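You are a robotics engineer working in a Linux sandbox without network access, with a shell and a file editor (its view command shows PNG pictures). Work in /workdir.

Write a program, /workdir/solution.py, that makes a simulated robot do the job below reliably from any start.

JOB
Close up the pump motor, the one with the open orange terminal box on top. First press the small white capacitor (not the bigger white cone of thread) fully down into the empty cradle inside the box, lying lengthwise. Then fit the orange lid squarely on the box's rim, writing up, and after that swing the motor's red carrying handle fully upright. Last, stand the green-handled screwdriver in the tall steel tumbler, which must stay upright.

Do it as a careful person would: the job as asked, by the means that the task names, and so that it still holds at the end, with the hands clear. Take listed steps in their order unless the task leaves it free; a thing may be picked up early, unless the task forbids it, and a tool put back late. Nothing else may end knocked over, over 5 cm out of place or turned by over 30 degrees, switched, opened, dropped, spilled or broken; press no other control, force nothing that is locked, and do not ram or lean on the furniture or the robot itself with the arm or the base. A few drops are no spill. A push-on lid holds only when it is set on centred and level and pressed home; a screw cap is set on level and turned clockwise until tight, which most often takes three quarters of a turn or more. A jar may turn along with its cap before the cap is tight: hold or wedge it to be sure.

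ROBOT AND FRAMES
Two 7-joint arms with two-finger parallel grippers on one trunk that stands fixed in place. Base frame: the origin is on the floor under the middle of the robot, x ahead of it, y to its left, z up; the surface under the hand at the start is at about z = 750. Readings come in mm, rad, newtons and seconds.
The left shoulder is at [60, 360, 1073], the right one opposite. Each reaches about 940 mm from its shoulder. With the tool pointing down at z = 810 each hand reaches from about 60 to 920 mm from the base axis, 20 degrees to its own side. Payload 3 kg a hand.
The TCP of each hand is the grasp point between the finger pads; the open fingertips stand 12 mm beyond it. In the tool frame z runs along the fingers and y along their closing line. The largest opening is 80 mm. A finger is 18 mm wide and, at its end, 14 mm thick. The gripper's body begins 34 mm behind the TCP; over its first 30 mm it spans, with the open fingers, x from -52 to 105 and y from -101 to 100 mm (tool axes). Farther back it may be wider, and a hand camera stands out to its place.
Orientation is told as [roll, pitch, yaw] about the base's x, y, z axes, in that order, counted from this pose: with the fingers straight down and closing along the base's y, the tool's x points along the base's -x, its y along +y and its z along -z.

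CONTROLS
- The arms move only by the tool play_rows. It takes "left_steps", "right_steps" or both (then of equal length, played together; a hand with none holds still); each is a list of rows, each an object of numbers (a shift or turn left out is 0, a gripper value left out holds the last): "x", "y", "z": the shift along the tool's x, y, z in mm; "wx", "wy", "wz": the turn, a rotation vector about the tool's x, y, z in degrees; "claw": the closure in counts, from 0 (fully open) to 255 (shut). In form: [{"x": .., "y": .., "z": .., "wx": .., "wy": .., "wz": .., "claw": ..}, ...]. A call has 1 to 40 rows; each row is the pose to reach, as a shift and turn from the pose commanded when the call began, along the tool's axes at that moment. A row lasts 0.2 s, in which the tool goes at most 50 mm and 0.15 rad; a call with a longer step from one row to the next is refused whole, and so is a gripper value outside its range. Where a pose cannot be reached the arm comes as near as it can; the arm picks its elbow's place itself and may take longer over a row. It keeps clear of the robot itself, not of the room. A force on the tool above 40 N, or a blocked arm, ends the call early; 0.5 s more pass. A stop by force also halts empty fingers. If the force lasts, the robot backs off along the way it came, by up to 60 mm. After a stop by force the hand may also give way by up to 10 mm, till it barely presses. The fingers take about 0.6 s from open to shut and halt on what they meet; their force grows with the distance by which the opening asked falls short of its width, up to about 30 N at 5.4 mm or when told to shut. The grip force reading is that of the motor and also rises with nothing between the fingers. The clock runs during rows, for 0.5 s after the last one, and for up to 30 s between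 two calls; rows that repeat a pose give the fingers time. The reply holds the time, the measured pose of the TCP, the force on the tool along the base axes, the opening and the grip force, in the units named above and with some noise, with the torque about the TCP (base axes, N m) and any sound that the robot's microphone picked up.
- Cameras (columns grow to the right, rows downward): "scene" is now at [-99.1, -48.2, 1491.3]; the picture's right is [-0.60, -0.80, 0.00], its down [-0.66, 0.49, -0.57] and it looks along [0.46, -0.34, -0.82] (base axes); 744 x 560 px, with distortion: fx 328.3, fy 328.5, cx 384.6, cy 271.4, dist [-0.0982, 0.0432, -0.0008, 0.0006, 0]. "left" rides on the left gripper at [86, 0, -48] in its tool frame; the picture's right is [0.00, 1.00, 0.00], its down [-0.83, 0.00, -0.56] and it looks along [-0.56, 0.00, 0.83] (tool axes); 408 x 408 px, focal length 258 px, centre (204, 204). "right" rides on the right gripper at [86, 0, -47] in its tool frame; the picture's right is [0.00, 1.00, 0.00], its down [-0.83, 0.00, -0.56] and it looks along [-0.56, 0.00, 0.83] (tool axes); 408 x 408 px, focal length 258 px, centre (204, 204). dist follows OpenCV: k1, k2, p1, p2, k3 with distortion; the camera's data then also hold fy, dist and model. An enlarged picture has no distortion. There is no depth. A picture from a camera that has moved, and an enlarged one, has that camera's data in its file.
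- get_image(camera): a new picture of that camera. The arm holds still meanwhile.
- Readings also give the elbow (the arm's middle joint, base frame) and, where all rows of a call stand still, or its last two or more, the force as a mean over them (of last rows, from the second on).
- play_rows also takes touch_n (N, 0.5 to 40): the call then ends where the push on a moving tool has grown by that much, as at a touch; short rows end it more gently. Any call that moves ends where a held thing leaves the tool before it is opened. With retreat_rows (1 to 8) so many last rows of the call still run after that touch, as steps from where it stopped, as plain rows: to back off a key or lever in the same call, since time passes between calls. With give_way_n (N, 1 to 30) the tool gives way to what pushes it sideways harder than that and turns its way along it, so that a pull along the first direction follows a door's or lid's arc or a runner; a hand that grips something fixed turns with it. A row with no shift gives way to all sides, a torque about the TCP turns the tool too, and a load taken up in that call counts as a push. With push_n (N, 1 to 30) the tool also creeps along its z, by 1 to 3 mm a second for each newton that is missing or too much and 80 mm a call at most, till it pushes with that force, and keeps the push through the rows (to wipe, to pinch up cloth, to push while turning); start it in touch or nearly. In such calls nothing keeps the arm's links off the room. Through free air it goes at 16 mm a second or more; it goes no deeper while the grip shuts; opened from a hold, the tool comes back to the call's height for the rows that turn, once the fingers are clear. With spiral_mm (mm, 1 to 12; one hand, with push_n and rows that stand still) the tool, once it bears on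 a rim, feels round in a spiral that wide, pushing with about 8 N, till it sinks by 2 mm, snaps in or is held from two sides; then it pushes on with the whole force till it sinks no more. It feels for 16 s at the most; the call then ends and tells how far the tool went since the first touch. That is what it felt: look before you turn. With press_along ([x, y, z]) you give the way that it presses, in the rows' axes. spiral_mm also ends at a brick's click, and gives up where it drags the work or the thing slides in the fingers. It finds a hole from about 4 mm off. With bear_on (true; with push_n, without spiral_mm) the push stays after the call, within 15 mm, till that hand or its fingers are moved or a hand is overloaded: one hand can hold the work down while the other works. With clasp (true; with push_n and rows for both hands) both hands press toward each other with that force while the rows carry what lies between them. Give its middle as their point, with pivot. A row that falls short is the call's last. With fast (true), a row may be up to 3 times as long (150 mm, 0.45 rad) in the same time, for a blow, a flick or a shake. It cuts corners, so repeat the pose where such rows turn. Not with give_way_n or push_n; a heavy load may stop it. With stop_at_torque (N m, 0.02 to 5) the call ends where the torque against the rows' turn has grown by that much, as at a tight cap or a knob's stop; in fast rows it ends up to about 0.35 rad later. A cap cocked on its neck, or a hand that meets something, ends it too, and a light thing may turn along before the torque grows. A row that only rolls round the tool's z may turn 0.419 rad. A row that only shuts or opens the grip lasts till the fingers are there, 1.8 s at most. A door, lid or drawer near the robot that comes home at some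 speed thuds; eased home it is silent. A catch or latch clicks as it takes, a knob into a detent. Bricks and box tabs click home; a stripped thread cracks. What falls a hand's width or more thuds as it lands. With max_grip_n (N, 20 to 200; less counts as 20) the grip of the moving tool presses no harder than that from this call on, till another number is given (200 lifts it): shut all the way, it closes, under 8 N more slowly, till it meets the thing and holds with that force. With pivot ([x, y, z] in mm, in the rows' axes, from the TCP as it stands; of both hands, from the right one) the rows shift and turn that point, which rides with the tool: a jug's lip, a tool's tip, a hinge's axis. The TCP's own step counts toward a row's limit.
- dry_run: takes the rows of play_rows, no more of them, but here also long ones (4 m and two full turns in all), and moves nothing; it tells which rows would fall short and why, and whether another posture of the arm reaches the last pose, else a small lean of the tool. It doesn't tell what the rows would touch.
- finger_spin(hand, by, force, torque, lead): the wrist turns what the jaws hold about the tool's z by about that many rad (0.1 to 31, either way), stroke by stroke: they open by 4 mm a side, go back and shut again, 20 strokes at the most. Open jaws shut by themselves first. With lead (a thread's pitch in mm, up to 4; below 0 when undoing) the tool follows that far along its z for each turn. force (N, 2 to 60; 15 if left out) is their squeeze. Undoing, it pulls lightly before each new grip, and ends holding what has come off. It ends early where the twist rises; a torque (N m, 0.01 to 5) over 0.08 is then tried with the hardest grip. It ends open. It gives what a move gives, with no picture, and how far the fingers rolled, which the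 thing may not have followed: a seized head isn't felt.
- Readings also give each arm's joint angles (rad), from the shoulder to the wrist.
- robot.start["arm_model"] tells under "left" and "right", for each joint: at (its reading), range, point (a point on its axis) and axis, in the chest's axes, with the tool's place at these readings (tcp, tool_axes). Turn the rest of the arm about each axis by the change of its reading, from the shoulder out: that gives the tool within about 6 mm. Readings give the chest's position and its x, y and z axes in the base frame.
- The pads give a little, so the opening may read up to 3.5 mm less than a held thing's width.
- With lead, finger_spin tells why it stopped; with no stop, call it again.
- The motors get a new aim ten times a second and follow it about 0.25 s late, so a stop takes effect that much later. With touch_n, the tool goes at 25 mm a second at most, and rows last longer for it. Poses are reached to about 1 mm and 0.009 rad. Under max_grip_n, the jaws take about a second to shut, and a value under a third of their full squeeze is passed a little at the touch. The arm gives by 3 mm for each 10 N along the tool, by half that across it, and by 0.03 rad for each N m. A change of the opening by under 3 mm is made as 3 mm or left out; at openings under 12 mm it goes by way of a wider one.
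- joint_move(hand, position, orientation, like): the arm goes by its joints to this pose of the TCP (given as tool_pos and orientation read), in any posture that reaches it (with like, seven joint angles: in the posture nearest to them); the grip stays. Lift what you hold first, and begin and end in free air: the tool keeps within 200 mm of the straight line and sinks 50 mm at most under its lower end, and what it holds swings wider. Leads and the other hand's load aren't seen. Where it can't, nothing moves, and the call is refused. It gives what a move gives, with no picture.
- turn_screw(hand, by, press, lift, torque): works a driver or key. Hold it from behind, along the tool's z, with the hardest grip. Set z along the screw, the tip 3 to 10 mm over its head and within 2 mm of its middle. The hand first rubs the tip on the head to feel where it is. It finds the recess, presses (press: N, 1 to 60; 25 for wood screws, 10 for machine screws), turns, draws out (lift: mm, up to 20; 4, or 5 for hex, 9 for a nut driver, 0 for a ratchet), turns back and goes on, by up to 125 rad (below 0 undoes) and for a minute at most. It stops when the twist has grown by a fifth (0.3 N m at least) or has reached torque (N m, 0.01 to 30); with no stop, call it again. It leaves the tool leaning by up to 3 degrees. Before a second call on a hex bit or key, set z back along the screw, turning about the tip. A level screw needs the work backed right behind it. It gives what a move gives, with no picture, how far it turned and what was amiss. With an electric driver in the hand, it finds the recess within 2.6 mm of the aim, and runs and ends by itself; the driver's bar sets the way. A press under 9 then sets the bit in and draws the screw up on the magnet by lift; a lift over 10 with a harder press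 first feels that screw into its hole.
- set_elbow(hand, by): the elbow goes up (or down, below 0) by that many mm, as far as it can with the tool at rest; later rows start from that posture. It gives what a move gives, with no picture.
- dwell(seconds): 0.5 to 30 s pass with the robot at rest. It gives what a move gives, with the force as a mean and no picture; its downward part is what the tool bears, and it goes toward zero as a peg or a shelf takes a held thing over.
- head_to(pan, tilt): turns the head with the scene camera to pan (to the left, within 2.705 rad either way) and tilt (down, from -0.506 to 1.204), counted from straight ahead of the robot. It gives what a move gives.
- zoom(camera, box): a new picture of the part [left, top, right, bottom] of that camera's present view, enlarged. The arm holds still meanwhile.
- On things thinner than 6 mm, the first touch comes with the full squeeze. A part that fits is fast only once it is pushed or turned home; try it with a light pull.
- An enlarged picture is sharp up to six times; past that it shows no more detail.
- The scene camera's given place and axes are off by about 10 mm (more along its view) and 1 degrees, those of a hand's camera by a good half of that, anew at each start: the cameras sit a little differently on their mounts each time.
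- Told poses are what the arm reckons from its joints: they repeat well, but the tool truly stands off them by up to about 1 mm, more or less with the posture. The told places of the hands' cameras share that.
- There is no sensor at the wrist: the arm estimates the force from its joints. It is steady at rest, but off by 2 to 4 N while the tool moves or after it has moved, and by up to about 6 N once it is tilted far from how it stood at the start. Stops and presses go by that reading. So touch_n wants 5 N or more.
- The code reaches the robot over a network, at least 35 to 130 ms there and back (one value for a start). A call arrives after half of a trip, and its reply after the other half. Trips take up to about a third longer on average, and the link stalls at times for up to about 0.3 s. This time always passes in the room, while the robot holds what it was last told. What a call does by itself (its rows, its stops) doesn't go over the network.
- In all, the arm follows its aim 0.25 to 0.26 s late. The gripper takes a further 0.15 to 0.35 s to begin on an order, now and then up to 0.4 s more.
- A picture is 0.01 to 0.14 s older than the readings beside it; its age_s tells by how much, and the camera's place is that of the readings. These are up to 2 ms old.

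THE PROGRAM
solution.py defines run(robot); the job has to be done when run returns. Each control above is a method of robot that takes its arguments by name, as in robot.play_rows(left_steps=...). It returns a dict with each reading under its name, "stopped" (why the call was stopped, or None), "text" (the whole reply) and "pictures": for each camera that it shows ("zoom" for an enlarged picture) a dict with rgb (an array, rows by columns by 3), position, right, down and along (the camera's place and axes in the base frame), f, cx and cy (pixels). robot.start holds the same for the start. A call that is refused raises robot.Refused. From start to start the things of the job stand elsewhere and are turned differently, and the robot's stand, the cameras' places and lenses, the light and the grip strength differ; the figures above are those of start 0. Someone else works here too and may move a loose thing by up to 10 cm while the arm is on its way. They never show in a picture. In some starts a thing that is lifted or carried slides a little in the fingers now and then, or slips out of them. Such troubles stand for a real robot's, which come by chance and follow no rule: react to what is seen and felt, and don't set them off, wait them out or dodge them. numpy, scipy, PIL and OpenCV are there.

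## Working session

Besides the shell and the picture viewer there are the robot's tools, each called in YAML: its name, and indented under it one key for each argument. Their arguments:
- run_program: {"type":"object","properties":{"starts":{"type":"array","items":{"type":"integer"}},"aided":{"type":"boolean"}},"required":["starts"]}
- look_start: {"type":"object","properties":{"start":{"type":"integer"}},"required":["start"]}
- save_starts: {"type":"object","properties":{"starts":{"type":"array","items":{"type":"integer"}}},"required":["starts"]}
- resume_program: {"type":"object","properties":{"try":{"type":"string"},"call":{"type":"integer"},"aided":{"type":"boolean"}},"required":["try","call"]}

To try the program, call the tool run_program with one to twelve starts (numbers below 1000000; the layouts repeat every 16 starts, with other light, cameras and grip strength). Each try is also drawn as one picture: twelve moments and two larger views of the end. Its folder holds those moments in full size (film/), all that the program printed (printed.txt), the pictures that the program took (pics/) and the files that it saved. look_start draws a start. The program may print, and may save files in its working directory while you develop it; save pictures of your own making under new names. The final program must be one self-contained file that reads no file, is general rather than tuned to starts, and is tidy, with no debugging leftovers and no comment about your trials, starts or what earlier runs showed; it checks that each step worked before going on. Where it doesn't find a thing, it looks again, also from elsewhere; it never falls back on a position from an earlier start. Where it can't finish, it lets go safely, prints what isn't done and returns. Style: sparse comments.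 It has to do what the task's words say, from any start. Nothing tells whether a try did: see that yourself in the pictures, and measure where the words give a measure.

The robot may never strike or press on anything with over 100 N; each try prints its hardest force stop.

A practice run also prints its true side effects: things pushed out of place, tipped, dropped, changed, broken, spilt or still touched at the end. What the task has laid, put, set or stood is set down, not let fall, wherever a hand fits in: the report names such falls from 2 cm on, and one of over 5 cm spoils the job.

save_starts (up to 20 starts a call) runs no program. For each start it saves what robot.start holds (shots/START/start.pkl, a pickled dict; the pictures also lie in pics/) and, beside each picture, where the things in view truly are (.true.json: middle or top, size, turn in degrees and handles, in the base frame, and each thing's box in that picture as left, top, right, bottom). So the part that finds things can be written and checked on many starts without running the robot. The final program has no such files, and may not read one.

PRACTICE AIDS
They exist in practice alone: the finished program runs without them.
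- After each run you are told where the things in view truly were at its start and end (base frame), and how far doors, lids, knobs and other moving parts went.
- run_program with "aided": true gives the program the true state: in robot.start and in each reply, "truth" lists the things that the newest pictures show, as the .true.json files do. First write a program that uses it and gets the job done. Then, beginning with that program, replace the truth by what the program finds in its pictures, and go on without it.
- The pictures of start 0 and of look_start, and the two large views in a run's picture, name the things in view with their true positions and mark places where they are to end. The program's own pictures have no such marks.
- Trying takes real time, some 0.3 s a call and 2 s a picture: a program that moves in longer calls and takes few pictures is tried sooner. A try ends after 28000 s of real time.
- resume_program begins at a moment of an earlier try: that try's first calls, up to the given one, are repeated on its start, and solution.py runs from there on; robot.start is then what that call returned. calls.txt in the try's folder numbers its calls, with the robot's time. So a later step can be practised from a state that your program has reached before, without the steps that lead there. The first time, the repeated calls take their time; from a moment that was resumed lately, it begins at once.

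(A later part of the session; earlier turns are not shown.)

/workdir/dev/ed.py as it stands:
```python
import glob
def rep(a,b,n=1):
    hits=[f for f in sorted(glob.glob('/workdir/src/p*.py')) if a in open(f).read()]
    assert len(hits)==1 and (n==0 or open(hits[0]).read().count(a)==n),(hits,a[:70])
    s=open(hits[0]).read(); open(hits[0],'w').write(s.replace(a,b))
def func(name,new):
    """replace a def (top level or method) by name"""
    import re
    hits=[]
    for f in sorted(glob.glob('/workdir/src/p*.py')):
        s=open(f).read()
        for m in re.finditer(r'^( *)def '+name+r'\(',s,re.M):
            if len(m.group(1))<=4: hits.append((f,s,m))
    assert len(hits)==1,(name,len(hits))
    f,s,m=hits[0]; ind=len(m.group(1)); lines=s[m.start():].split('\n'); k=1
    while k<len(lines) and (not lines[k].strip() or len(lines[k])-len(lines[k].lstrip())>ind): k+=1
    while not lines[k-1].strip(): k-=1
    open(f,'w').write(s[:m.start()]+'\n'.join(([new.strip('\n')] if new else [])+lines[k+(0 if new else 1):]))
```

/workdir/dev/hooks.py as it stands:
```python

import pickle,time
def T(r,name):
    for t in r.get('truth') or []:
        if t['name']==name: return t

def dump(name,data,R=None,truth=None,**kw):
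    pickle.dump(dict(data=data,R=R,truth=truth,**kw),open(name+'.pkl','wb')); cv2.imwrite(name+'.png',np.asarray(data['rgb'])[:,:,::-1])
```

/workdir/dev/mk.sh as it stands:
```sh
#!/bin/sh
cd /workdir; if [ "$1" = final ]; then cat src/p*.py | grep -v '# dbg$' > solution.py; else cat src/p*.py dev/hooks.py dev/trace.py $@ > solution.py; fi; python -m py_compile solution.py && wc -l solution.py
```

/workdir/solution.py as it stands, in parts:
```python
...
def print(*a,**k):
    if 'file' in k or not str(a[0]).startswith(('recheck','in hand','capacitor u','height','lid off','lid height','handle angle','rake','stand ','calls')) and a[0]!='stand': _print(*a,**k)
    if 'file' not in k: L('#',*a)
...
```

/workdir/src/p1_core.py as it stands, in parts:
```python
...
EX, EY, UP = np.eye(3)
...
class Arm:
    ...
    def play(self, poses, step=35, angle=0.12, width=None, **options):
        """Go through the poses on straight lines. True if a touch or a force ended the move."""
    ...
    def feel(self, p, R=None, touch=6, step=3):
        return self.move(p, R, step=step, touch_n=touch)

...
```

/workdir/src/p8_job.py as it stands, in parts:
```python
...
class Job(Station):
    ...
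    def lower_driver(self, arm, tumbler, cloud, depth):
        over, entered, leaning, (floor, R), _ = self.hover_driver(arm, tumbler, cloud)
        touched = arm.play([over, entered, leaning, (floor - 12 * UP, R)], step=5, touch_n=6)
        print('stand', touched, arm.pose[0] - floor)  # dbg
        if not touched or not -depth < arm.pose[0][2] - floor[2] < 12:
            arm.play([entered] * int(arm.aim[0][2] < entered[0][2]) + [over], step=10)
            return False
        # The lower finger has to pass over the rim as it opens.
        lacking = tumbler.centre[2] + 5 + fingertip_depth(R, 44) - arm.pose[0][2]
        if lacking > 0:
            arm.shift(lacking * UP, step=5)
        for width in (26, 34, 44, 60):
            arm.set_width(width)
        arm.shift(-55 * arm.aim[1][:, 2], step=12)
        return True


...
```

View /workdir/pics/v.png

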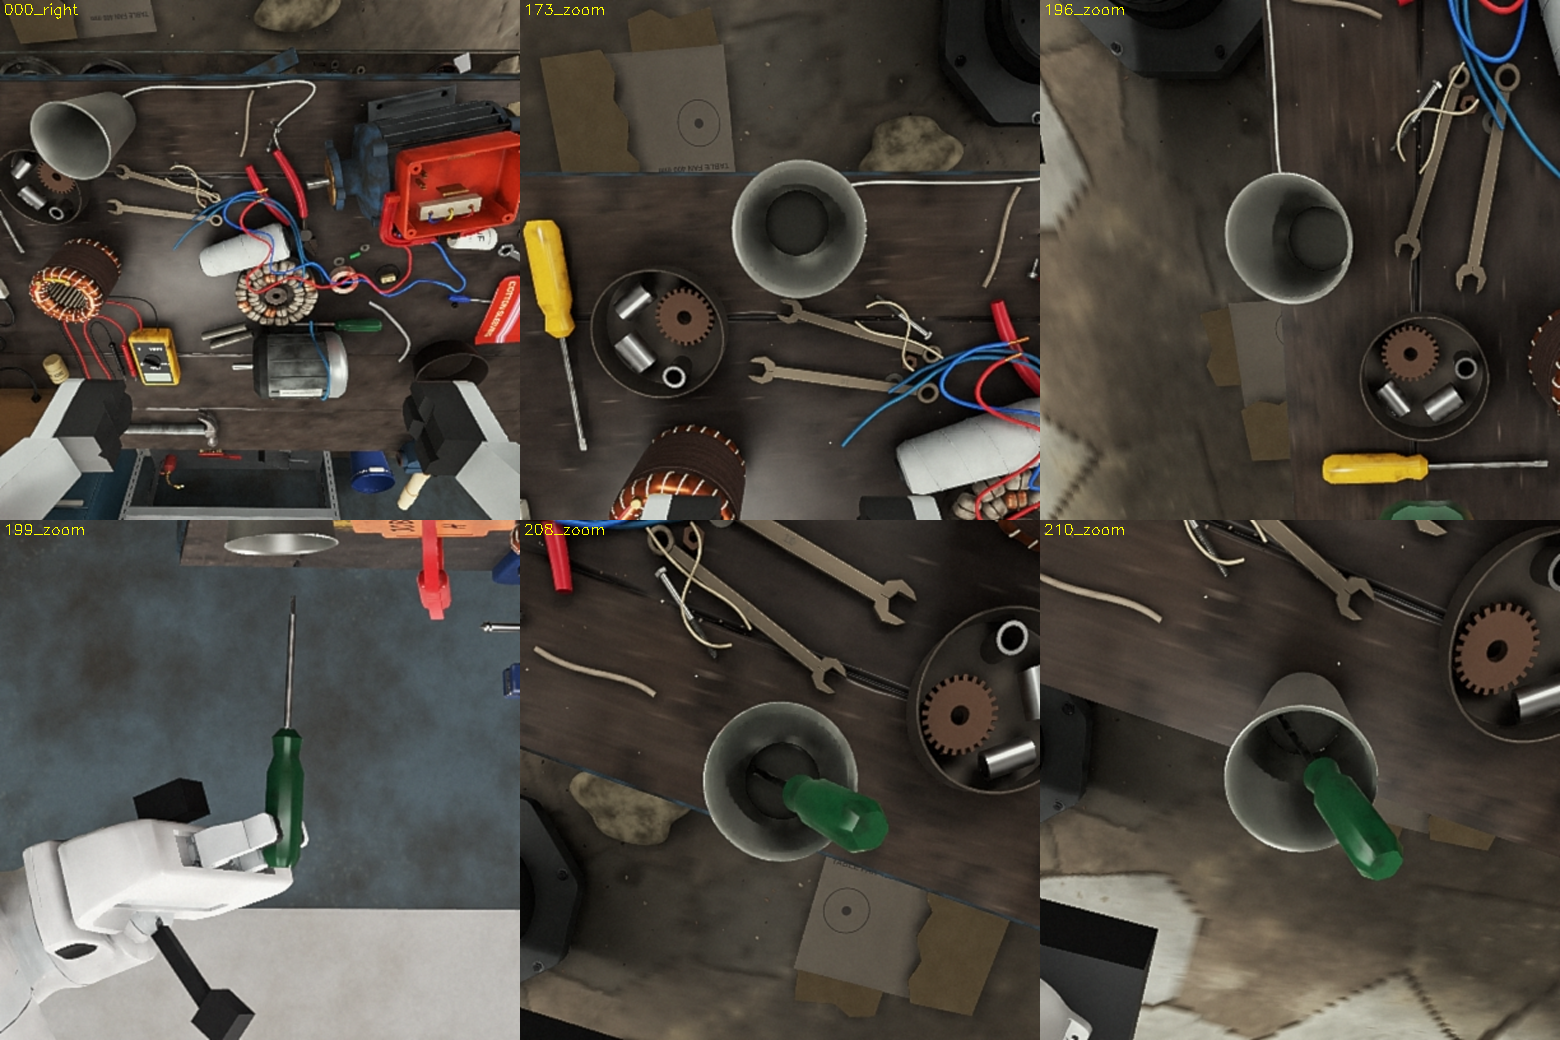

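```bash
cd /workdir; grep -h "# stand True\|# stand False" runs/04[0145]*/trace.txt | awk '{print $3, $NF}' | tr -d ']' | awk '{printf "%s %.1f; ", $1,$2}'; echo; grep -n "def standing_poses" -A32 src/p6_plan.py; grep -n "def play" -A42 src/p1_core.py; grep -n "def feel" -A8 src/p1_core.py; grep -n "^168\|^ *168" runs/045_start279/calls.txt | cut -c1-300; grep -n "40 N\|STOP\|stopped" runs/045_start273/trace.txt | cut -c1-220
```

```text
True -1.2; True -1.4; True -3.8; True -3.0; True 0.5; True -0.4; True -2.4; True -8.0; True -7.6; True -4.9; True -2.3; True -5.0; True -4.8; True -2.2; True -6.5; True -6.6; True -0.9; True -1.2; True -1.1; True 0.0; True -3.1; True -2.7; True 0.4; True 0.0; True -4.0; True -1.6; True -1.3; True 1.8; True 1.8; True -2.6; True 0.0; True -6.1; True -6.6; True 0.0; True -1.0; True -2.3; True -5.9; True -6.4; True 1.6; True 0.0; True -2.8; True -4.4; True -2.0; True -0.6; True -2.1; True -4.8; True -1.3; True 0.0; True -3.7; True 0.0; True -2.2; True -4.3; True -0.1; 
135:def standing_poses(arm, tip, along, tumbler, watcher):
136-    """Ways to stand the driver, whose tip and axis are given in the tool frame.
137-
138-    It leans on one finger, which lowers it onto the rim as the hand opens.
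139-    """
140-    across = unit(np.cross(EY, along))
141-    own = np.c_[along, across, np.cross(along, across)]
142-    entry = np.array([tumbler[0], tumbler[1], TABLE + TUMBLER_HEIGHT])
143-    for azimuth, side in itertools.product(range(0, 360, 15), (90, -90)):
144-        level = heading(azimuth) * math.copysign(1, across[2])
145-        upright = np.c_[-UP, level, np.cross(-UP, level)] @ own.T
146-        R = turn(heading(azimuth + side + 90), 15) @ upright
147-        p = entry + (TUMBLER_FLOOR - TUMBLER_HEIGHT) * UP - 12 * heading(azimuth + side) - R @ tip
148-        leg = [(entry + 35 * UP - upright @ tip, upright), (entry - 45 * UP - upright @ tip, upright),
149-               (p + 8 * UP, R), (p, R), (p - 55 * R[:, 2], R)]
150-        cramp = max(0, arm.slack(*leg[-1]) - CRAMPED + 50) / 15
151-        screened = max(0, abs(abs(wrap(azimuth - bearing(watcher - entry))) - 75) - 25) / 2
152-        cost = abs(wrap(azimuth - bearing(tumbler - arm.shoulder))) / 40 + cramp + screened
153-        yield dict(arm=arm, cost=cost, width=60, legs=[leg])
154-
155-
156-def driver_grips(arms, centre, yaw, wires):
157-    """Across the handle near its butt, clear of wires; the shaft is drawn out backward before it is lifted."""
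158-    along = heading(yaw)
159-    tip = centre + DRIVER_TIP * along
160-    stances = [(0, -10), (0, 0), (0, -18), (180, 20), (180, 30)]
161-    beside = (wires - centre) @ turn(UP, yaw)
162-    for arm, (flip, pitch), roll, back, draw in itertools.product(arms, stances, (0, 4, 8), (14, 6, -2), (65, 30)):
163-        inward = heading(bearing(arm.shoulder - centre))
164-        outward = -math.copysign(1, inward @ heading(yaw + flip + 90))
165-        R = tool(yaw + flip, pitch, roll * outward)
166-        p = centre - back * along
167-        p[2] = TABLE + max(1 + fingertip_depth(R, 34), 6.5 - 12 * R[2, 2])
275:    def play(self, poses, step=35, angle=0.12, width=None, **options):
276-        """Go through the poses on straight lines. True if a touch or a force ended the move."""
277-        path = densify(self.aim, poses, step, angle)
278-        while path:
279-            count = min(len(path), 40)
280-            while norm(to_rotvec(self.aim[1].T @ path[count - 1][1])) > 2.6:
281-                count -= 1
282-            part, path = path[:count], path[count:]
283-            rows = self.rows(part)
284-            if width is not None:
285-                rows = [dict(row, claw=int(np.clip(round(255 * (1 - width / 80)), 0, 255))) for row in rows]
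286-            reply = self.robot.play_rows(**{f'{self.side}_steps': rows}, **options)
287-            self.state.update(reply)
288-            self.track(part, reply['stopped'], 'push_n' in options)
289-            if self.load and self.opening < self.load - 6:
290-                self.drop_load()
291-                raise Dropped('it slipped out of the fingers')
292-            if reply['stopped']:
293-                return True
294-        return False
295-
296-    def move(self, p, R=None, **options):
297-        return self.play([(np.array(p, float), self.aim[1] if R is None else R)], **options)
298-
299-    def shift(self, by, **options):
300-        return self.move(self.aim[0] + by, **options)
301-
302-    def feel(self, p, R=None, touch=6, step=3):
303-        return self.move(p, R, step=step, touch_n=touch)
304-
305-    def set_width(self, width):
306-        self.drop_load()
307-        self.move(self.aim[0], width=width)
308-
309-    def slack(self, p, R):
310-        """How much farther the arm could stretch at this pose."""
311-        q = (self.shoulder - p) @ R
312-        return 716 - math.hypot(math.hypot(q[0], q[1]) - 88, q[2] + 207)
313-
314-    def routes(self, start, goal):
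315-        """Ways from pose to pose above everything on the bench, with the wrist turning either way."""
316-        def raised(p, R):
317-            lowest = p[2] + min((np.vstack([BODY_CORNERS, self.carried]) @ R[2]).min(), -15)
302:    def feel(self, p, R=None, touch=6, step=3):
303-        return self.move(p, R, step=step, touch_n=touch)
304-
305-    def set_width(self, width):
306-        self.drop_load()
307-        self.move(self.aim[0], width=width)
308-
309-    def slack(self, p, R):
310-        """How much farther the arm could stretch at this pose."""
168:168 317.5 s play_rows
44:54 102s l 10 {'touch_n': 6} [487.8, 112.5, 914.2] F [-0.3, 0.0, 2.0] o 22.4 stopped in row 10 (left hand): the force on the tool passed 
50:59 110s l 10 {'touch_n': 6} [515.1, 120.6, 913.8] F [0.4, -0.6, 2.1] o 22.4 stopped in row 10 (left hand): the force on the tool changed
78:87 153s l 10 {'touch_n': 6} [519.8, 170.8, 922.8] F [0.0, -1.6, 1.4] o 54.7 stopped in row 10 (left hand): the force on the tool changed
86:94 164s l 10 {'touch_n': 6} [529.9, 121.7, 940.2] F [0.2, -0.2, 0.8] o 39.9 stopped in row 10 (left hand): the force on the tool changed
117:125 222s l 17 {'touch_n': 9} [532.2, 89.7, 966.3] F [3.2, -1.1, 0.1] o 19.4 stopped in row 16 (left hand): the force on the tool changed
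154:164 300s l 36 {'touch_n': 6} [455.8, -248.3, 899.1] F [0.1, -4.1, 2.0] o 22.4 stopped in row 36 (left hand): the force on the tool changed
```

```bash
cd /workdir; sed -n '/> ready_driver\|> find screwdriver/,$p' runs/045_start280/trace.txt | cut -c1-170 | grep -v -E "^[0-9]+ [0-9]+s [lr] [0-9]+  .* o [0-9.]+ $" | head -50
```

```text
> ready_driver
> find screwdriver
< find ([850.1, -84.0, 760.5], 269.8, 3032) cpu 2.1
choose None cpu 0.0
choose None cpu 0.0
> rake_driver
choose right cost 4.7 gap 14 links 44 slack 6 yaw -89 [ 0.05  0.34 -0.94] [823.4, -61.7, 774.2] cpu 0.9
# recheck 0.81 [-0.8 -1.9  0. ] 0.4
130 222s r 7 {'touch_n': 10} [822.4, -63.7, 792.4] F [0.7, 0.0, 3.0] o 80.0 
131 224s r 4 {'touch_n': 6} [822.4, -63.4, 774.2] F [0.5, -0.4, 2.9] o 80.0 
# rake -13.5747939576504 [822.5103052  -63.56716581 774.24138216] [822.4 -63.4 774.2] False
> find screwdriver
< find ([826.7, -88.7, 760.5], 287.6, 3887) cpu 0.5
choose None cpu 0.2
choose right cost 3.5 gap 16 links 19 slack 7 yaw -73 [ 0.18 -0.12 -0.98] [821.4, -75.7, 768.6] cpu 0.1
choose left cost 3.1 gap 14 links 96 slack 37 yaw -62 [-0.63 -0.63 -0.46] [613.3, -90.5, 858.8] cpu 0.1
> take_driver
# recheck 0.91 [-0.6 -1.4  0. ] 0.1
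149 247s r 9 {'touch_n': 10} [820.8, -77.1, 799.1] F [-0.5, -1.1, 2.1] o 34.0 
150 249s r 7 {'touch_n': 6} [820.4, -77.0, 771.8] F [-0.9, -0.1, 2.2] o 34.1 stopped in row 7 (right hand): the force on the tool changed
# ready_driver: something is in the way of the hand
> withdraw
152 252s r 9 {'touch_n': 15} [812.4, -71.2, 815.1] F [1.2, -0.9, -1.1] o 44.1 
> ready_driver
> find screwdriver
< find ([826.5, -88.5, 760.5], 287.7, 4158) cpu 0.4
choose right cost 65.4 gap 5 links 7 slack 11 yaw -72 [ 0.13  0.04 -0.99] [823.6, -83.1, 768.4] cpu 0.2
choose right cost 6.6 gap 6 links 21 slack 9 yaw -73 [ 0.18 -0.12 -0.98] [826.0, -90.7, 768.6] cpu 0.1
choose left cost 3.1 gap 14 links 96 slack 37 yaw -62 [-0.63 -0.63 -0.46] [613.3, -90.5, 858.8] cpu 0.1
> take_driver
# recheck 0.91 [-0.4 -1.3  0. ] 0.2
162 264s r 8 {'touch_n': 10} [825.7, -91.9, 798.8] F [0.8, -0.3, 2.1] o 34.1 
163 266s r 7 {'touch_n': 6} [825.9, -91.8, 779.9] F [-0.9, -0.4, -0.3] o 34.1 stopped in row 6 (right hand): the force on the tool changed
# ready_driver: something is in the way of the hand
> withdraw
165 270s r 10 {'touch_n': 15} [817.5, -86.9, 823.6] F [0.1, -1.4, 0.2] o 44.1 
> ready_driver
> find screwdriver
< find ([826.6, -88.8, 760.5], 287.5, 4070) cpu 0.5
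choose None cpu 0.2
choose right cost 7.0 gap 15 links 6 slack 4 yaw -74 [ 0.22 -0.25 -0.94] [823.6, -83.5, 769.4] cpu 0.0
choose left cost 3.1 gap 14 links 96 slack 37 yaw -62 [-0.63 -0.63 -0.46] [613.3, -90.5, 858.8] cpu 0.1
> take_driver
# recheck 0.94 [-0.3 -1.3  0. ] 0.3
175 282s r 8 {'touch_n': 10} [823.5, -85.1, 799.6] F [-0.8, 0.6, 0.6] o 34.1 
176 284s r 7 {'touch_n': 6} [823.5, -85.0, 769.5] F [-0.5, 0.2, 0.0] o 34.1 
178 294s r 40 {'touch_n': 12} [768.0, -23.0, 890.9] F [0.7, -0.5, -1.4] o 22.6 
179 295s r 2 {'touch_n': 12} [765.8, -23.2, 900.9] F [-0.3, -1.4, -1.2] o 22.6 
> raise_handle
# handle angle 110.0
```

```bash
cd /workdir; grep -n "\.feel(" src/*.py; cd dev; cat > e.py <<'E'
from ed import *
rep("""        touched = arm.play([over, entered, leaning, (floor - 12 * UP, R)], step=5, touch_n=6)
""","""        touched = arm.play([over, entered, leaning], step=5, touch_n=6) or arm.feel(floor - 12 * UP, R, step=0.7)
""")
rep("def feel(self, p, R=None, touch=6, step=3):","def feel(self, p, R=None, touch=6, step=2):")
E
python e.py; cd ..; dev/mk.sh; grep -n "def densify" -A14 src/p1_core.py; grep -n "def track" -A22 src/p1_core.py
```

```text
src/p1_core.py:366:                self.feel([*self.aim[0][:2], p[2]], touch=20, step=5)
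src/p8_job.py:48:        touched = arm.feel(via, touch=10, step=5) or arm.feel(p, step=5)
src/p8_job.py:65:        if not arm.feel(p - 5 * UP):
src/p8_job.py:112:                if not arm.feel(p + 50 * UP, touch=10, step=5):
src/p8_job.py:113:                    arm.feel(p - 2 * UP, touch=10, step=5)
src/p8_job.py:118:            arm.feel(p - 45 * R[:, 2], touch=15, step=5)
src/p8_job.py:169:        arm.feel(p + 30 * UP, touch=12, step=5)
src/p8_job.py:286:        arm.feel(p - 1.5 * UP, step=5)
1940 solution.py
91:def densify(start, poses, step, angle=0.12):
92-    path = []
93-    for (p0, R0), (p1, R1) in zip([start] + poses, poses):
94-        w = to_rotvec(R0.T @ R1)
95-        n = max(1, math.ceil(max(norm(p1 - p0) / step, norm(w) / angle)))
96-        path += [(p0 + (p1 - p0) * i / n, R0 @ from_rotvec(w * i / n)) for i in range(1, n + 1)]
97-    return path
98-
99-
100-def lattice(xs, ys, zs):
101-    return np.array(list(itertools.product(xs, ys, zs)), float)
102-
103-
104-# The hand as blocks (low and high corner) in the tool frame: body, sensor block, camera, wrist.
105-BODY = np.array([[[-17, -92, -60], [17, 92, -36]], [[-22, -101, -112], [22, 101, -48]],
255:    def track(self, path, stopped, yielding):
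256-        """Rows count from the commanded pose, which is not reported: filter it from the readings."""
257-        p, R = self.pose
258-        start, self.aim = self.aim, path[-1]
259-        noise = np.diag([0.4] * 3 + [2e-5] * 3)
260-        if stopped:
261-            self.aim = min(densify(start, path, 0.3, 0.002),
262-                           key=lambda a: norm(a[0] - p) + 60 * norm(to_rotvec(a[1].T @ R)))
263-        F = np.eye(6)
264-        F[:3, 3:] = -cross_matrix(self.aim[0] - start[0])
265-        self.doubt = F @ self.doubt @ F.T + noise * (1.0 if stopped or yielding else 0.02)
266-        miss = np.r_[p - self.aim[0], to_rotvec(R @ self.aim[1].T)]
267-        if yielding or norm(miss[:3]) > 5 or norm(miss[3:]) > 0.04:
268-            self.aim, self.doubt = (p, R), noise * 4
269-        elif norm(self.reading('force')) < 7:
270-            gain = self.doubt @ np.linalg.inv(self.doubt + noise)
271-            change = gain @ miss
272-            self.aim = self.aim[0] + change[:3], from_rotvec(change[3:]) @ self.aim[1]
273-            self.doubt = self.doubt - gain @ self.doubt
274-
275-    def play(self, poses, step=35, angle=0.12, width=None, **options):
276-        """Go through the poses on straight lines. True if a touch or a force ended the move."""
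277-        path = densify(self.aim, poses, step, angle)
```

run_program:
  starts: [279,295,289,284,285,286,287,288]

```text
start 279: the program ran to its end; ended at 343 s after 181 calls; force stops 0; side effects: none; picture: runs/046_start279/film.png
truly, at the start (base frame, mm): new capacitor middle [608.0, -53.0, 766.0], turned 87.0 degrees; capacitor cradle top [465.0, -182.0, 869.0], turned -79.0 degrees; terminal box lid middle [484.0, 4.0, 763.0], turned -173.0 degrees; terminal box rim top [479.0, -179.0, 902.0], turned -79.0 degrees; carrying handle middle [536.0, -168.0, 862.0], turned to -110.0 degrees (shut -110.0, open 0.0); green screwdriver middle [800.0, -239.0, 760.0], turned -90.0 degrees; steel tumbler middle [439.0, -560.0, 808.0], turned -169.0 degrees; pump motor middle [483.0, -198.0, 826.0], turned -79.0 degrees; thick cotton string middle [449.0, -392.0, 752.0]; white thread middle [416.0, -403.0, 751.0]; motor fan middle [466.0, -110.0, 812.0], turned to 0.0 degrees (shut 0.0, open 360.0); pliers handle middle [552.0, -321.0, 756.0], turned to -0.0 degrees (shut 0.0, open 30.0); long tie bolt middle [514.0, -468.0, 753.0], turned -126.0 degrees; red pliers middle [572.0, -337.0, 756.0], turned -151.0 degrees; thin wire offcut middle [525.0, -471.0, 755.0]; thin wire offcut middle [534.0, -470.0, 757.0]
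truly, at the end (base frame, mm): capacitor cradle top [465.0, -182.0, 869.0], turned -79.0 degrees; terminal box lid middle [478.0, -180.0, 912.0], turned -79.0 degrees; terminal box rim top [479.0, -179.0, 902.0], turned -79.0 degrees; carrying handle middle [479.0, -179.0, 945.0], turned to -0.0 degrees (shut -110.0, open 0.0); green screwdriver middle [435.0, -569.0, 833.0], turned 89.0 degrees; steel tumbler middle [438.0, -560.0, 808.0], turned -168.0 degrees; 14 mm wrench socket middle [499.0, -693.0, 764.0], turned 129.0 degrees; steel gear middle [513.0, -653.0, 760.0], turned -90.0 degrees; yellow screwdriver middle [538.0, -760.0, 762.0], turned 3.0 degrees; round tin middle [525.0, -672.0, 766.0], turned -90.0 degrees; 17 mm wrench socket middle [543.0, -696.0, 766.0], turned 37.0 degrees; 12 mm wrench socket middle [559.0, -660.0, 769.0], turned -90.0 degrees
truly, parts that move: carrying handle turns from -110 (shut) to 0 (open) degrees: -110 at the start, -110 to 0 on the way, -0 at the end; motor fan turns from 0 (shut) to 360 (open) degrees: 0 at the start, 0 to 0 on the way, -0 at the end; pliers handle turns from 0 (shut) to 30 (open) degrees: -0 at the start, -0 to -0 on the way, -0 at the end; cooler motor shaft turns from 0 (shut) to 360 (open) degrees: -0 at the start, -0 to -0 on the way, -0 at the end

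start 295: the program ran to its end; ended at 347 s after 191 calls; force stops 0; side effects: none; picture: runs/046_start295/film.png
truly, at the start (base frame, mm): new capacitor middle [608.0, -53.0, 766.0], turned 87.0 degrees; capacitor cradle top [465.0, -182.0, 869.0], turned -79.0 degrees; terminal box lid middle [484.0, 4.0, 763.0], turned -173.0 degrees; terminal box rim top [479.0, -179.0, 902.0], turned -79.0 degrees; carrying handle middle [536.0, -168.0, 862.0], turned to -110.0 degrees (shut -110.0, open 0.0); green screwdriver middle [800.0, -239.0, 760.0], turned -90.0 degrees; steel tumbler middle [439.0, -560.0, 808.0], turned -169.0 degrees; pump motor middle [483.0, -197.0, 826.0], turned -79.0 degrees; lid screw middle [474.0, -362.0, 753.0], turned -68.0 degrees; lid screw middle [450.0, -355.0, 753.0], turned 2.0 degrees; thick cotton string middle [449.0, -392.0, 752.0]; pliers handle middle [552.0, -321.0, 756.0], turned to -0.0 degrees (shut 0.0, open 30.0); white thread middle [417.0, -403.0, 751.0]; red pliers middle [572.0, -337.0, 756.0], turned -151.0 degrees; teal wire middle [597.0, -354.0, 760.0]; white thread cone middle [628.0, -397.0, 777.0], turned -69.0 degrees
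truly, at the end (base frame, mm): capacitor cradle top [465.0, -182.0, 869.0], turned -79.0 degrees; terminal box lid middle [478.0, -180.0, 912.0], turned -79.0 degrees; terminal box rim top [479.0, -179.0, 902.0], turned -79.0 degrees; carrying handle middle [479.0, -179.0, 945.0], turned to -0.0 degrees (shut -110.0, open 0.0); green screwdriver middle [435.0, -571.0, 832.0], turned 84.0 degrees; steel tumbler middle [438.0, -561.0, 808.0], turned -168.0 degrees; 14 mm wrench socket middle [499.0, -693.0, 764.0], turned 129.0 degrees; steel gear middle [513.0, -653.0, 760.0], turned -90.0 degrees; yellow screwdriver middle [538.0, -760.0, 762.0], turned 3.0 degrees; round tin middle [525.0, -672.0, 766.0], turned -90.0 degrees; 17 mm wrench socket middle [543.0, -696.0, 766.0], turned 37.0 degrees; 12 mm wrench socket middle [559.0, -660.0, 769.0], turned -90.0 degrees
truly, parts that move: carrying handle turns from -110 (shut) to 0 (open) degrees: -110 at the start, -110 to 0 on the way, -0 at the end; pliers handle turns from 0 (shut) to 30 (open) degrees: -0 at the start, -0 to -0 on the way, -0 at the end; motor fan turns from 0 (shut) to 360 (open) degrees: 0 at the start, 0 to 0 on the way, -0 at the end; cooler motor shaft turns from 0 (shut) to 360 (open) degrees: -0 at the start, -0 to -0 on the way, -0 at the end

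start 289: the program ran to its end; ended at 322 s after 177 calls; force stops 0; side effects: none; picture: runs/046_start289/film.png
truly, at the start (base frame, mm): new capacitor middle [616.0, 421.0, 766.0], turned -144.0 degrees; capacitor cradle top [515.0, 118.0, 869.0], turned -79.0 degrees; terminal box lid middle [510.0, 307.0, 763.0], turned -33.0 degrees; terminal box rim top [529.0, 121.0, 902.0], turned -79.0 degrees; carrying handle middle [586.0, 132.0, 862.0], turned to -110.0 degrees (shut -110.0, open 0.0); green screwdriver middle [850.0, 61.0, 760.0], turned -90.0 degrees; steel tumbler middle [486.0, -243.0, 808.0], turned 105.0 degrees; pump motor middle [533.0, 102.0, 826.0], turned -79.0 degrees; lid screw middle [524.0, -62.0, 753.0], turned -68.0 degrees; lid screw middle [500.0, -55.0, 753.0], turned 2.0 degrees; thick cotton string middle [499.0, -92.0, 752.0]; motor fan middle [516.0, 190.0, 812.0], turned to 0.0 degrees (shut 0.0, open 360.0); white thread middle [466.0, -104.0, 751.0]; pliers handle middle [602.0, -21.0, 756.0], turned to -0.0 degrees (shut 0.0, open 30.0); white thread cone middle [678.0, -97.0, 777.0], turned -69.0 degrees; red pliers middle [622.0, -37.0, 756.0], turned -151.0 degrees
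truly, at the end (base frame, mm): capacitor cradle top [515.0, 118.0, 869.0], turned -79.0 degrees; terminal box lid middle [529.0, 120.0, 912.0], turned -79.0 degrees; terminal box rim top [529.0, 121.0, 902.0], turned -79.0 degrees; carrying handle middle [529.0, 121.0, 945.0], turned to -0.0 degrees (shut -110.0, open 0.0); green screwdriver middle [477.0, -240.0, 833.0], turned 17.0 degrees; steel tumbler middle [486.0, -243.0, 808.0], turned 105.0 degrees; brass impeller middle [485.0, 502.0, 757.0], turned -90.0 degrees; ceiling fan cover middle [561.0, 672.0, 771.0], turned -90.0 degrees
truly, parts that move: carrying handle turns from -110 (shut) to 0 (open) degrees: -110 at the start, -110 to 0 on the way, -0 at the end; motor fan turns from 0 (shut) to 360 (open) degrees: 0 at the start, 0 to 0 on the way, -0 at the end; pliers handle turns from 0 (shut) to 30 (open) degrees: -0 at the start, -0 to -0 on the way, -0 at the end

start 284: the program ran to its end; ended at 326 s after 190 calls; force stops 0; side effects: none; picture: runs/046_start284/film.png
truly, at the start (base frame, mm): new capacitor middle [650.0, 18.0, 766.0], turned -90.0 degrees; capacitor cradle top [465.0, -132.0, 869.0], turned -79.0 degrees; terminal box lid middle [500.0, 65.0, 763.0], turned -90.0 degrees; terminal box rim top [479.0, -129.0, 902.0], turned -79.0 degrees; carrying handle middle [536.0, -118.0, 862.0], turned to -110.0 degrees (shut -110.0, open 0.0); green screwdriver middle [800.0, -189.0, 760.0], turned -90.0 degrees; steel tumbler middle [431.0, -395.0, 807.0], turned 176.0 degrees; rusty casing bolt middle [464.0, 173.0, 753.0], turned 90.0 degrees; casing bolt middle [496.0, 202.0, 753.0], turned -34.0 degrees; casing bolt middle [446.0, 161.0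, 753.0], turned 124.0 degrees; 13 mm steel nut middle [430.0, 145.0, 753.0], turned -90.0 degrees; motor fan middle [466.0, -60.0, 812.0], turned to 0.0 degrees (shut 0.0, open 360.0); shaft seal middle [606.0, 83.0, 753.0], turned -90.0 degrees; stepped coil former middle [663.0, 299.0, 817.0], turned -90.0 degrees; cotton string middle [529.0, 254.0, 752.0]; cotton string middle [514.0, 269.0, 753.0]
truly, at the end (base frame, mm): capacitor cradle top [465.0, -132.0, 869.0], turned -79.0 degrees; terminal box lid middle [479.0, -130.0, 912.0], turned -79.0 degrees; terminal box rim top [479.0, -129.0, 902.0], turned -79.0 degrees; carrying handle middle [479.0, -129.0, 945.0], turned to -0.0 degrees (shut -110.0, open 0.0); green screwdriver middle [436.0, -404.0, 832.0], turned 91.0 degrees; steel tumbler middle [431.0, -395.0, 807.0], turned 176.0 degrees; 14 mm wrench socket middle [499.0, -643.0, 764.0], turned 129.0 degrees; yellow screwdriver middle [538.0, -710.0, 762.0], turned 3.0 degrees; steel gear middle [513.0, -603.0, 760.0], turned -90.0 degrees; round tin middle [525.0, -622.0, 766.0], turned -90.0 degrees; 17 mm wrench socket middle [543.0, -646.0, 766.0], turned 37.0 degrees; 12 mm wrench socket middle [559.0, -610.0, 769.0], turned -90.0 degrees
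truly, parts that move: carrying handle turns from -110 (shut) to 0 (open) degrees: -110 at the start, -110 to 0 on the way, -0 at the end; motor fan turns from 0 (shut) to 360 (open) degrees: 0 at the start, 0 to 0 on the way, 0 at the end; pliers handle turns from 0 (shut) to 30 (open) degrees: -0 at the start, -0 to -0 on the way, -0 at the end; cooler motor shaft turns from 0 (shut) to 360 (open) degrees: -0 at the start, -0 to -0 on the way, -0 at the end

start 285: the program ran to its end; ended at 343 s after 188 calls; force stops 0; side effects: none; picture: runs/046_start285/film.png
truly, at the start (base frame, mm): new capacitor middle [481.0, 64.0, 766.0], turned 1.0 degrees; capacitor cradle top [415.0, -182.0, 869.0], turned -79.0 degrees; terminal box lid middle [438.0, -16.0, 763.0], turned 170.0 degrees; terminal box rim top [429.0, -179.0, 902.0], turned -79.0 degrees; carrying handle middle [486.0, -168.0, 862.0], turned to -110.0 degrees (shut -110.0, open 0.0); green screwdriver middle [750.0, -239.0, 760.0], turned -90.0 degrees; steel tumbler middle [411.0, -486.0, 807.0], turned -90.0 degrees; motor fan middle [416.0, -110.0, 812.0], turned to 0.0 degrees (shut 0.0, open 360.0); black motor cable middle [495.0, -144.0, 809.0]; pump motor middle [433.0, -197.0, 826.0], turned -79.0 degrees; lid screw middle [528.0, -61.0, 753.0], turned 62.0 degrees; shaft seal middle [556.0, 33.0, 753.0], turned -90.0 degrees; thin wire offcut middle [484.0, -470.0, 757.0]; long tie bolt middle [464.0, -468.0, 753.0], turned -126.0 degrees; combination spanner middle [478.0, -504.0, 754.0], turned -107.0 degrees; rusty casing bolt middle [414.0, 123.0, 753.0], turned 90.0 degrees
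truly, at the end (base frame, mm): terminal box lid middle [429.0, -180.0, 912.0], turned 101.0 degrees; terminal box rim top [429.0, -179.0, 902.0], turned -79.0 degrees; carrying handle middle [429.0, -179.0, 945.0], turned to -0.0 degrees (shut -110.0, open 0.0); green screwdriver middle [407.0, -495.0, 833.0], turned 105.0 degrees; steel tumbler middle [411.0, -485.0, 807.0], turned -90.0 degrees; 14 mm wrench socket middle [449.0, -693.0, 764.0], turned 129.0 degrees; steel gear middle [463.0, -653.0, 760.0], turned -90.0 degrees; round tin middle [475.0, -672.0, 766.0], turned -90.0 degrees; yellow screwdriver middle [488.0, -760.0, 762.0], turned 3.0 degrees; 17 mm wrench socket middle [493.0, -696.0, 766.0], turned 37.0 degrees; 12 mm wrench socket middle [509.0, -660.0, 769.0], turned -90.0 degrees; combination spanner middle [478.0, -504.0, 754.0], turned -107.0 degrees; thin wire offcut middle [475.0, -471.0, 755.0]; rewound stator middle [615.0, -655.0, 801.0], turned -90.0 degrees; long tie bolt middle [464.0, -468.0, 753.0], turned -126.0 degrees; thin wire offcut middle [484.0, -470.0, 757.0]
truly, parts that move: carrying handle turns from -110 (shut) to 0 (open) degrees: -110 at the start, -110 to 0 on the way, -0 at the end; motor fan turns from 0 (shut) to 360 (open) degrees: 0 at the start, 0 to 0 on the way, -0 at the end; pliers handle turns from 0 (shut) to 30 (open) degrees: -0 at the start, -0 to -0 on the way, -0 at the end; cooler motor shaft turns from 0 (shut) to 360 (open) degrees: -0 at the start, -0 to -0 on the way, -0 at the end

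start 286: the program ran to its end; ended at 387 s after 201 calls; force stops 0; side effects: none; picture: runs/046_start286/film.png
truly, at the start (base frame, mm): new capacitor middle [700.0, 168.0, 766.0], turned -90.0 degrees; capacitor cradle top [515.0, 18.0, 869.0], turned -79.0 degrees; terminal box lid middle [547.0, 198.0, 763.0], turned 111.0 degrees; terminal box rim top [529.0, 21.0, 902.0], turned -79.0 degrees; carrying handle middle [586.0, 32.0, 862.0], turned to -110.0 degrees (shut -110.0, open 0.0); green screwdriver middle [850.0, -39.0, 760.0], turned -90.0 degrees; steel tumbler middle [511.0, -286.0, 807.0], turned -90.0 degrees; white thread cone middle [678.0, -197.0, 777.0], turned -69.0 degrees; teal wire middle [650.0, -188.0, 761.0]; teal wire middle [647.0, -154.0, 760.0]; thin wire offcut middle [584.0, -270.0, 757.0]; thin wire offcut middle [575.0, -271.0, 755.0]; red pliers middle [622.0, -137.0, 756.0], turned -151.0 degrees; rusty 12 mm nut middle [606.0, -259.0, 753.0], turned -21.0 degrees; long tie bolt middle [564.0, -268.0, 753.0], turned -126.0 degrees; lid screw middle [524.0, -162.0, 753.0], turned -68.0 degrees
truly, at the end (base frame, mm): capacitor cradle top [515.0, 18.0, 869.0], turned -79.0 degrees; terminal box lid middle [529.0, 20.0, 912.0], turned 101.0 degrees; terminal box rim top [529.0, 21.0, 902.0], turned -79.0 degrees; carrying handle middle [529.0, 21.0, 945.0], turned to -0.0 degrees (shut -110.0, open 0.0); green screwdriver middle [503.0, -290.0, 833.0], turned 26.0 degrees; steel tumbler middle [511.0, -286.0, 807.0], turned -90.0 degrees; yellow screwdriver middle [588.0, -560.0, 762.0], turned 3.0 degrees
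truly, parts that move: carrying handle turns from -110 (shut) to 0 (open) degrees: -110 at the start, -110 to 0 on the way, -0 at the end; motor fan turns from 0 (shut) to 360 (open) degrees: 0 at the start, 0 to 0 on the way, -0 at the end; pliers handle turns from 0 (shut) to 30 (open) degrees: -0 at the start, -0 to -0 on the way, -0 at the end

start 287: the program ran to its end; ended at 307 s after 173 calls; force stops 0; side effects: none; picture: runs/046_start287/film.png
truly, at the start (base frame, mm): new capacitor middle [650.0, 18.0, 766.0], turned -90.0 degrees; capacitor cradle top [465.0, -132.0, 869.0], turned -79.0 degrees; terminal box lid middle [467.0, 34.0, 763.0], turned 94.0 degrees; terminal box rim top [479.0, -129.0, 902.0], turned -79.0 degrees; carrying handle middle [536.0, -118.0, 862.0], turned to -110.0 degrees (shut -110.0, open 0.0); green screwdriver middle [800.0, -189.0, 760.0], turned -90.0 degrees; steel tumbler middle [461.0, -435.0, 807.0], turned -90.0 degrees; motor fan middle [466.0, -60.0, 812.0], turned to 0.0 degrees (shut 0.0, open 360.0); thin wire offcut middle [534.0, -420.0, 757.0]; long tie bolt middle [514.0, -418.0, 753.0], turned -126.0 degrees; combination spanner middle [528.0, -454.0, 754.0], turned -107.0 degrees; rusty 12 mm nut middle [556.0, -409.0, 753.0], turned -21.0 degrees; white thread cone middle [628.0, -347.0, 777.0], turned -69.0 degrees; combination spanner middle [573.0, -466.0, 754.0], turned -98.0 degrees; black motor cable middle [545.0, -94.0, 809.0]; teal wire middle [600.0, -337.0, 761.0]
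truly, at the end (base frame, mm): capacitor cradle top [465.0, -132.0, 869.0], turned -79.0 degrees; terminal box lid middle [479.0, -128.0, 912.0], turned 101.0 degrees; terminal box rim top [479.0, -129.0, 902.0], turned -79.0 degrees; carrying handle middle [479.0, -129.0, 945.0], turned to -0.0 degrees (shut -110.0, open 0.0); green screwdriver middle [458.0, -445.0, 833.0], turned 103.0 degrees; steel tumbler middle [461.0, -435.0, 807.0], turned -90.0 degrees; 14 mm wrench socket middle [499.0, -643.0, 764.0], turned 129.0 degrees; yellow screwdriver middle [538.0, -710.0, 762.0], turned 3.0 degrees; steel gear middle [513.0, -603.0, 760.0], turned -90.0 degrees; round tin middle [525.0, -622.0, 766.0], turned -90.0 degrees; 17 mm wrench socket middle [543.0, -646.0, 766.0], turned 37.0 degrees; 12 mm wrench socket middle [559.0, -610.0, 769.0], turned -90.0 degrees
truly, parts that move: carrying handle turns from -110 (shut) to 0 (open) degrees: -110 at the start, -110 to 0 on the way, -0 at the end; motor fan turns from 0 (shut) to 360 (open) degrees: 0 at the start, 0 to 0 on the way, -0 at the end; pliers handle turns from 0 (shut) to 30 (open) degrees: -0 at the start, -0 to -0 on the way, -0 at the end; cooler motor shaft turns from 0 (shut) to 360 (open) degrees: -0 at the start, -0 to -0 on the way, -0 at the end

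start 288: the program ran to its end; ended at 321 s after 178 calls; force stops 1, the hardest at 40 N; side effects: none; picture: runs/046_start288/film.png
truly, at the start (base frame, mm): new capacitor middle [585.0, -54.0, 766.0], turned -105.0 degrees; capacitor cradle top [415.0, -182.0, 869.0], turned -79.0 degrees; terminal box lid middle [385.0, -5.0, 763.0], turned -94.0 degrees; terminal box rim top [429.0, -179.0, 902.0], turned -79.0 degrees; carrying handle middle [486.0, -168.0, 862.0], turned to -110.0 degrees (shut -110.0, open 0.0); green screwdriver middle [750.0, -239.0, 760.0], turned -90.0 degrees; steel tumbler middle [383.0, -504.0, 807.0], turned 90.0 degrees; white thread cone middle [578.0, -397.0, 777.0], turned -69.0 degrees; teal wire middle [550.0, -387.0, 761.0]; teal wire middle [547.0, -354.0, 760.0]; thin wire offcut middle [484.0, -470.0, 757.0]; rusty 12 mm nut middle [506.0, -459.0, 753.0], turned -21.0 degrees; 18 mm steel washer middle [526.0, -470.0, 751.0], turned -90.0 degrees; thin wire offcut middle [475.0, -471.0, 755.0]; red pliers middle [522.0, -337.0, 756.0], turned -151.0 degrees; long tie bolt middle [464.0, -468.0, 753.0], turned -126.0 degrees
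truly, at the end (base frame, mm): capacitor cradle top [415.0, -182.0, 869.0], turned -79.0 degrees; terminal box lid middle [429.0, -178.0, 912.0], turned -79.0 degrees; terminal box rim top [429.0, -179.0, 902.0], turned -79.0 degrees; carrying handle middle [429.0, -179.0, 945.0], turned to -0.0 degrees (shut -110.0, open 0.0); green screwdriver middle [381.0, -514.0, 832.0], turned 105.0 degrees; steel tumbler middle [383.0, -504.0, 807.0], turned 90.0 degrees; 14 mm wrench socket middle [449.0, -693.0, 764.0], turned 129.0 degrees; steel gear middle [463.0, -653.0, 760.0], turned -90.0 degrees; round tin middle [475.0, -672.0, 766.0], turned -90.0 degrees; yellow screwdriver middle [488.0, -760.0, 762.0], turned 3.0 degrees; 17 mm wrench socket middle [493.0, -696.0, 766.0], turned 37.0 degrees; 12 mm wrench socket middle [509.0, -660.0, 769.0], turned -90.0 degrees; combination spanner middle [478.0, -504.0, 754.0], turned -107.0 degrees; thin wire offcut middle [475.0, -471.0, 755.0]; rewound stator middle [615.0, -655.0, 801.0], turned -90.0 degrees; long tie bolt middle [464.0, -468.0, 753.0], turned -126.0 degrees
truly, parts that move: carrying handle turns from -110 (shut) to 0 (open) degrees: -110 at the start, -110 to 0 on the way, -0 at the end; motor fan turns from 0 (shut) to 360 (open) degrees: 0 at the start, 0 to 0 on the way, 0 at the end; pliers handle turns from 0 (shut) to 30 (open) degrees: -0 at the start, -0 to -0 on the way, -0 at the end; cooler motor shaft turns from 0 (shut) to 360 (open) degrees: -0 at the start, -0 to -0 on the way, -0 at the end
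```

```bash
cd /workdir; grep -H "passed" runs/046*/trace.txt | cut -c1-230; grep -H -B1 "# stand True\|# stand False" runs/046*/trace.txt | cut -c1-170; grep -H "^# capacitor\|^# height" runs/046*/trace.txt | cut -c6-80 | tr '\n' ';' | sed 's/\/trace.txt:# / /g; s/046_start//g'
```

```text
runs/046_start288/trace.txt:102 185s l 20 {'push_n': 8} [428.3, -177.8, 938.2] F [1.8, 0.2, 0.0] o 39.8 stopped in row 3 (left hand): the force on the tool passed i
runs/046_start279/trace.txt-170 324s r 29 {'touch_n': 6} [441.0, -592.6, 898.6] F [1.5, 0.4, 2.0] o 23.0 stopped in row 22 (right hand): the force on the tool change
runs/046_start279/trace.txt:# stand True [-0.00647493 -0.98814694 -4.70484678]
--
runs/046_start284/trace.txt-180 311s r 29 {'touch_n': 6} [435.3, -429.9, 900.3] F [0.1, -2.2, -0.4] o 22.7 stopped in row 23 (right hand): the force on the tool change
runs/046_start284/trace.txt:# stand True [-0.01136214 -0.16741341 -4.66791045]
--
runs/046_start285/trace.txt-178 324s r 29 {'touch_n': 6} [416.3, -517.0, 898.5] F [-0.1, -0.1, 0.4] o 23.0 stopped in row 14 (right hand): the force on the tool change
runs/046_start285/trace.txt:# stand True [-0.20102836 -0.32483767  1.53058925]
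--
runs/046_start286/trace.txt-190 353s l 29 {'touch_n': 6} [482.6, -295.9, 901.1] F [1.1, 0.1, 1.2] o 23.0 stopped in row 17 (left hand): the force on the tool changed
runs/046_start286/trace.txt:# stand True [-0.33642195 -0.08973864 -0.94346273]
--
runs/046_start287/trace.txt-163 288s r 29 {'touch_n': 6} [470.9, -460.7, 898.7] F [-0.7, 1.9, 4.9] o 22.7 stopped in row 15 (right hand): the force on the tool change
runs/046_start287/trace.txt:# stand True [ 0.24062082 -0.11701013 -0.44236228]
--
runs/046_start288/trace.txt-168 302s r 29 {'touch_n': 6} [395.7, -530.6, 900.3] F [-0.7, -0.7, 2.5] o 22.9 stopped in row 20 (right hand): the force on the tool change
runs/046_start288/trace.txt:# stand True [ 0.08030878  0.16886149 -4.09962148]
--
runs/046_start289/trace.txt-166 300s l 29 {'touch_n': 6} [458.7, -249.6, 897.7] F [0.7, 0.4, 2.8] o 22.4 stopped in row 19 (left hand): the force on the tool changed
runs/046_start289/trace.txt:# stand True [-0.22683119 -0.08154736 -1.07715395]
--
runs/046_start295/trace.txt-179 324s r 29 {'touch_n': 6} [441.2, -591.0, 899.7] F [-1.1, -0.3, -0.6] o 22.7 stopped in row 16 (right hand): the force on the tool change
runs/046_start295/trace.txt:# stand True [ 0.0468174  -0.10210696 -0.32688806]
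279 capacitor u -2.5 v -0.6 askew -0.0;279 height wall 0.4;279 height -0.2;279 capacitor u -3.1 v 1.0 askew -0.1;284 capacitor u -3.3 v -0.2 askew 0.3;284 height wall 0.5;284 height 4.5;284 capacitor u -4.3 v -0.2 askew -0.2;284 height 4.0;284 capacitor u -3.1 v 0.0 askew -0.4;284 height 0.0;284 capacitor u -2.6 v -0.3 askew -0.1;285 capacitor u -2.9 v 0.6 askew -1.4;285 height wall 0.8;285 height -0.3;285 capacitor u -2.7 v 0.4 askew -1.4;286 capacitor u -4.1 v -1.0 askew -0.2;286 height wall 0.2;286 height 0.1;286 capacitor u -1.7 v 0.0 askew -0.2;287 capacitor u -2.5 v -0.2 askew 0.1;287 height wall 0.8;287 height -0.2;287 capacitor u -3.2 v -0.1 askew 0.2;288 capacitor u -4.8 v 0.7 askew -0.3;288 height wall 0.5;288 height -0.4;288 capacitor u -4.6 v 0.6 askew -0.4;289 capacitor u -1.2 v 1.2 askew -1.4;289 height wall 0.2;289 height -0.2;289 capacitor u -1.3 v 1.4 askew -1.5;295 capacitor u -4.3 v 1.9 askew -2.1;295 height wall 0.5;295 height -0.2;295 capacitor u -2.8 v -0.5 askew 2.5;
```

```bash
cd /workdir; dev/mk.sh final; awk 'length>120{print FILENAME": "FNR": "length}' solution.py; grep -n "print(\|open(\|pickle\|truth\|dbg\|import " solution.py; python -m pyflakes solution.py 2>&1 | head; python - <<'E'
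import ast,re,collections
src=open('/workdir/solution.py').read(); t=ast.parse(src)
names=collections.Counter(re.findall(r'[A-Za-z_]\w*',src))
for n in ast.walk(t):
    if isinstance(n,(ast.FunctionDef,ast.ClassDef)) and names[n.name]<2: print('unused def',n.name)
    if isinstance(n,ast.Name) and isinstance(n.ctx,ast.Store) and names[n.id]<2: print('unused name',n.id)
for f in ast.walk(t):
    if isinstance(f,ast.FunctionDef):
        st={n.id for n in ast.walk(f) if isinstance(n,ast.Name) and isinstance(n.ctx,ast.Store)}|{a.arg for a in f.args.args}
        ld={n.id for n in ast.walk(f) if isinstance(n,ast.Name) and isinstance(n.ctx,ast.Load)}
        u=st-ld-{'_','self'}
        if u: print(f.name,u)
E
grep -n "#" solution.py | grep -v "# -----" | cut -c1-160
```

```text
1850 solution.py
2:import collections
3:import contextlib
4:import copy
5:import heapq
6:import itertools
7:import math
9:import cv2
10:import numpy as np
11:from scipy.optimize import least_squares
12:from scipy.spatial import cKDTree
13:from scipy.spatial.transform import Rotation
1437:                print(f'{step.__name__}: {trouble}')
1441:                print(f'withdrawing: {trouble}')
1848:            print('Not done:', ', '.join(name for name, _, _ in steps[n:] if name))
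python3.13: No module named pyflakes
unused def run
take_capacitor {'R'}
twist_lid {'R'}
104:# The hand as blocks (low and high corner) in the tool frame: body, sensor block, camera, wrist.
1531:                # Blades that lie on the contacts come free when it is eased away from them.
1642:            # Rubbed to and fro, it drops in. A last pull leaves it off centre if its lip has not caught,
1643:            # but may also take the motor along, so later rounds go without.
1781:            # A tip that sinks deep may be on the bench beside the tumbler; not so if a second look finds it in place.
1832:        # The lower finger has to pass over the rim as it opens.
```

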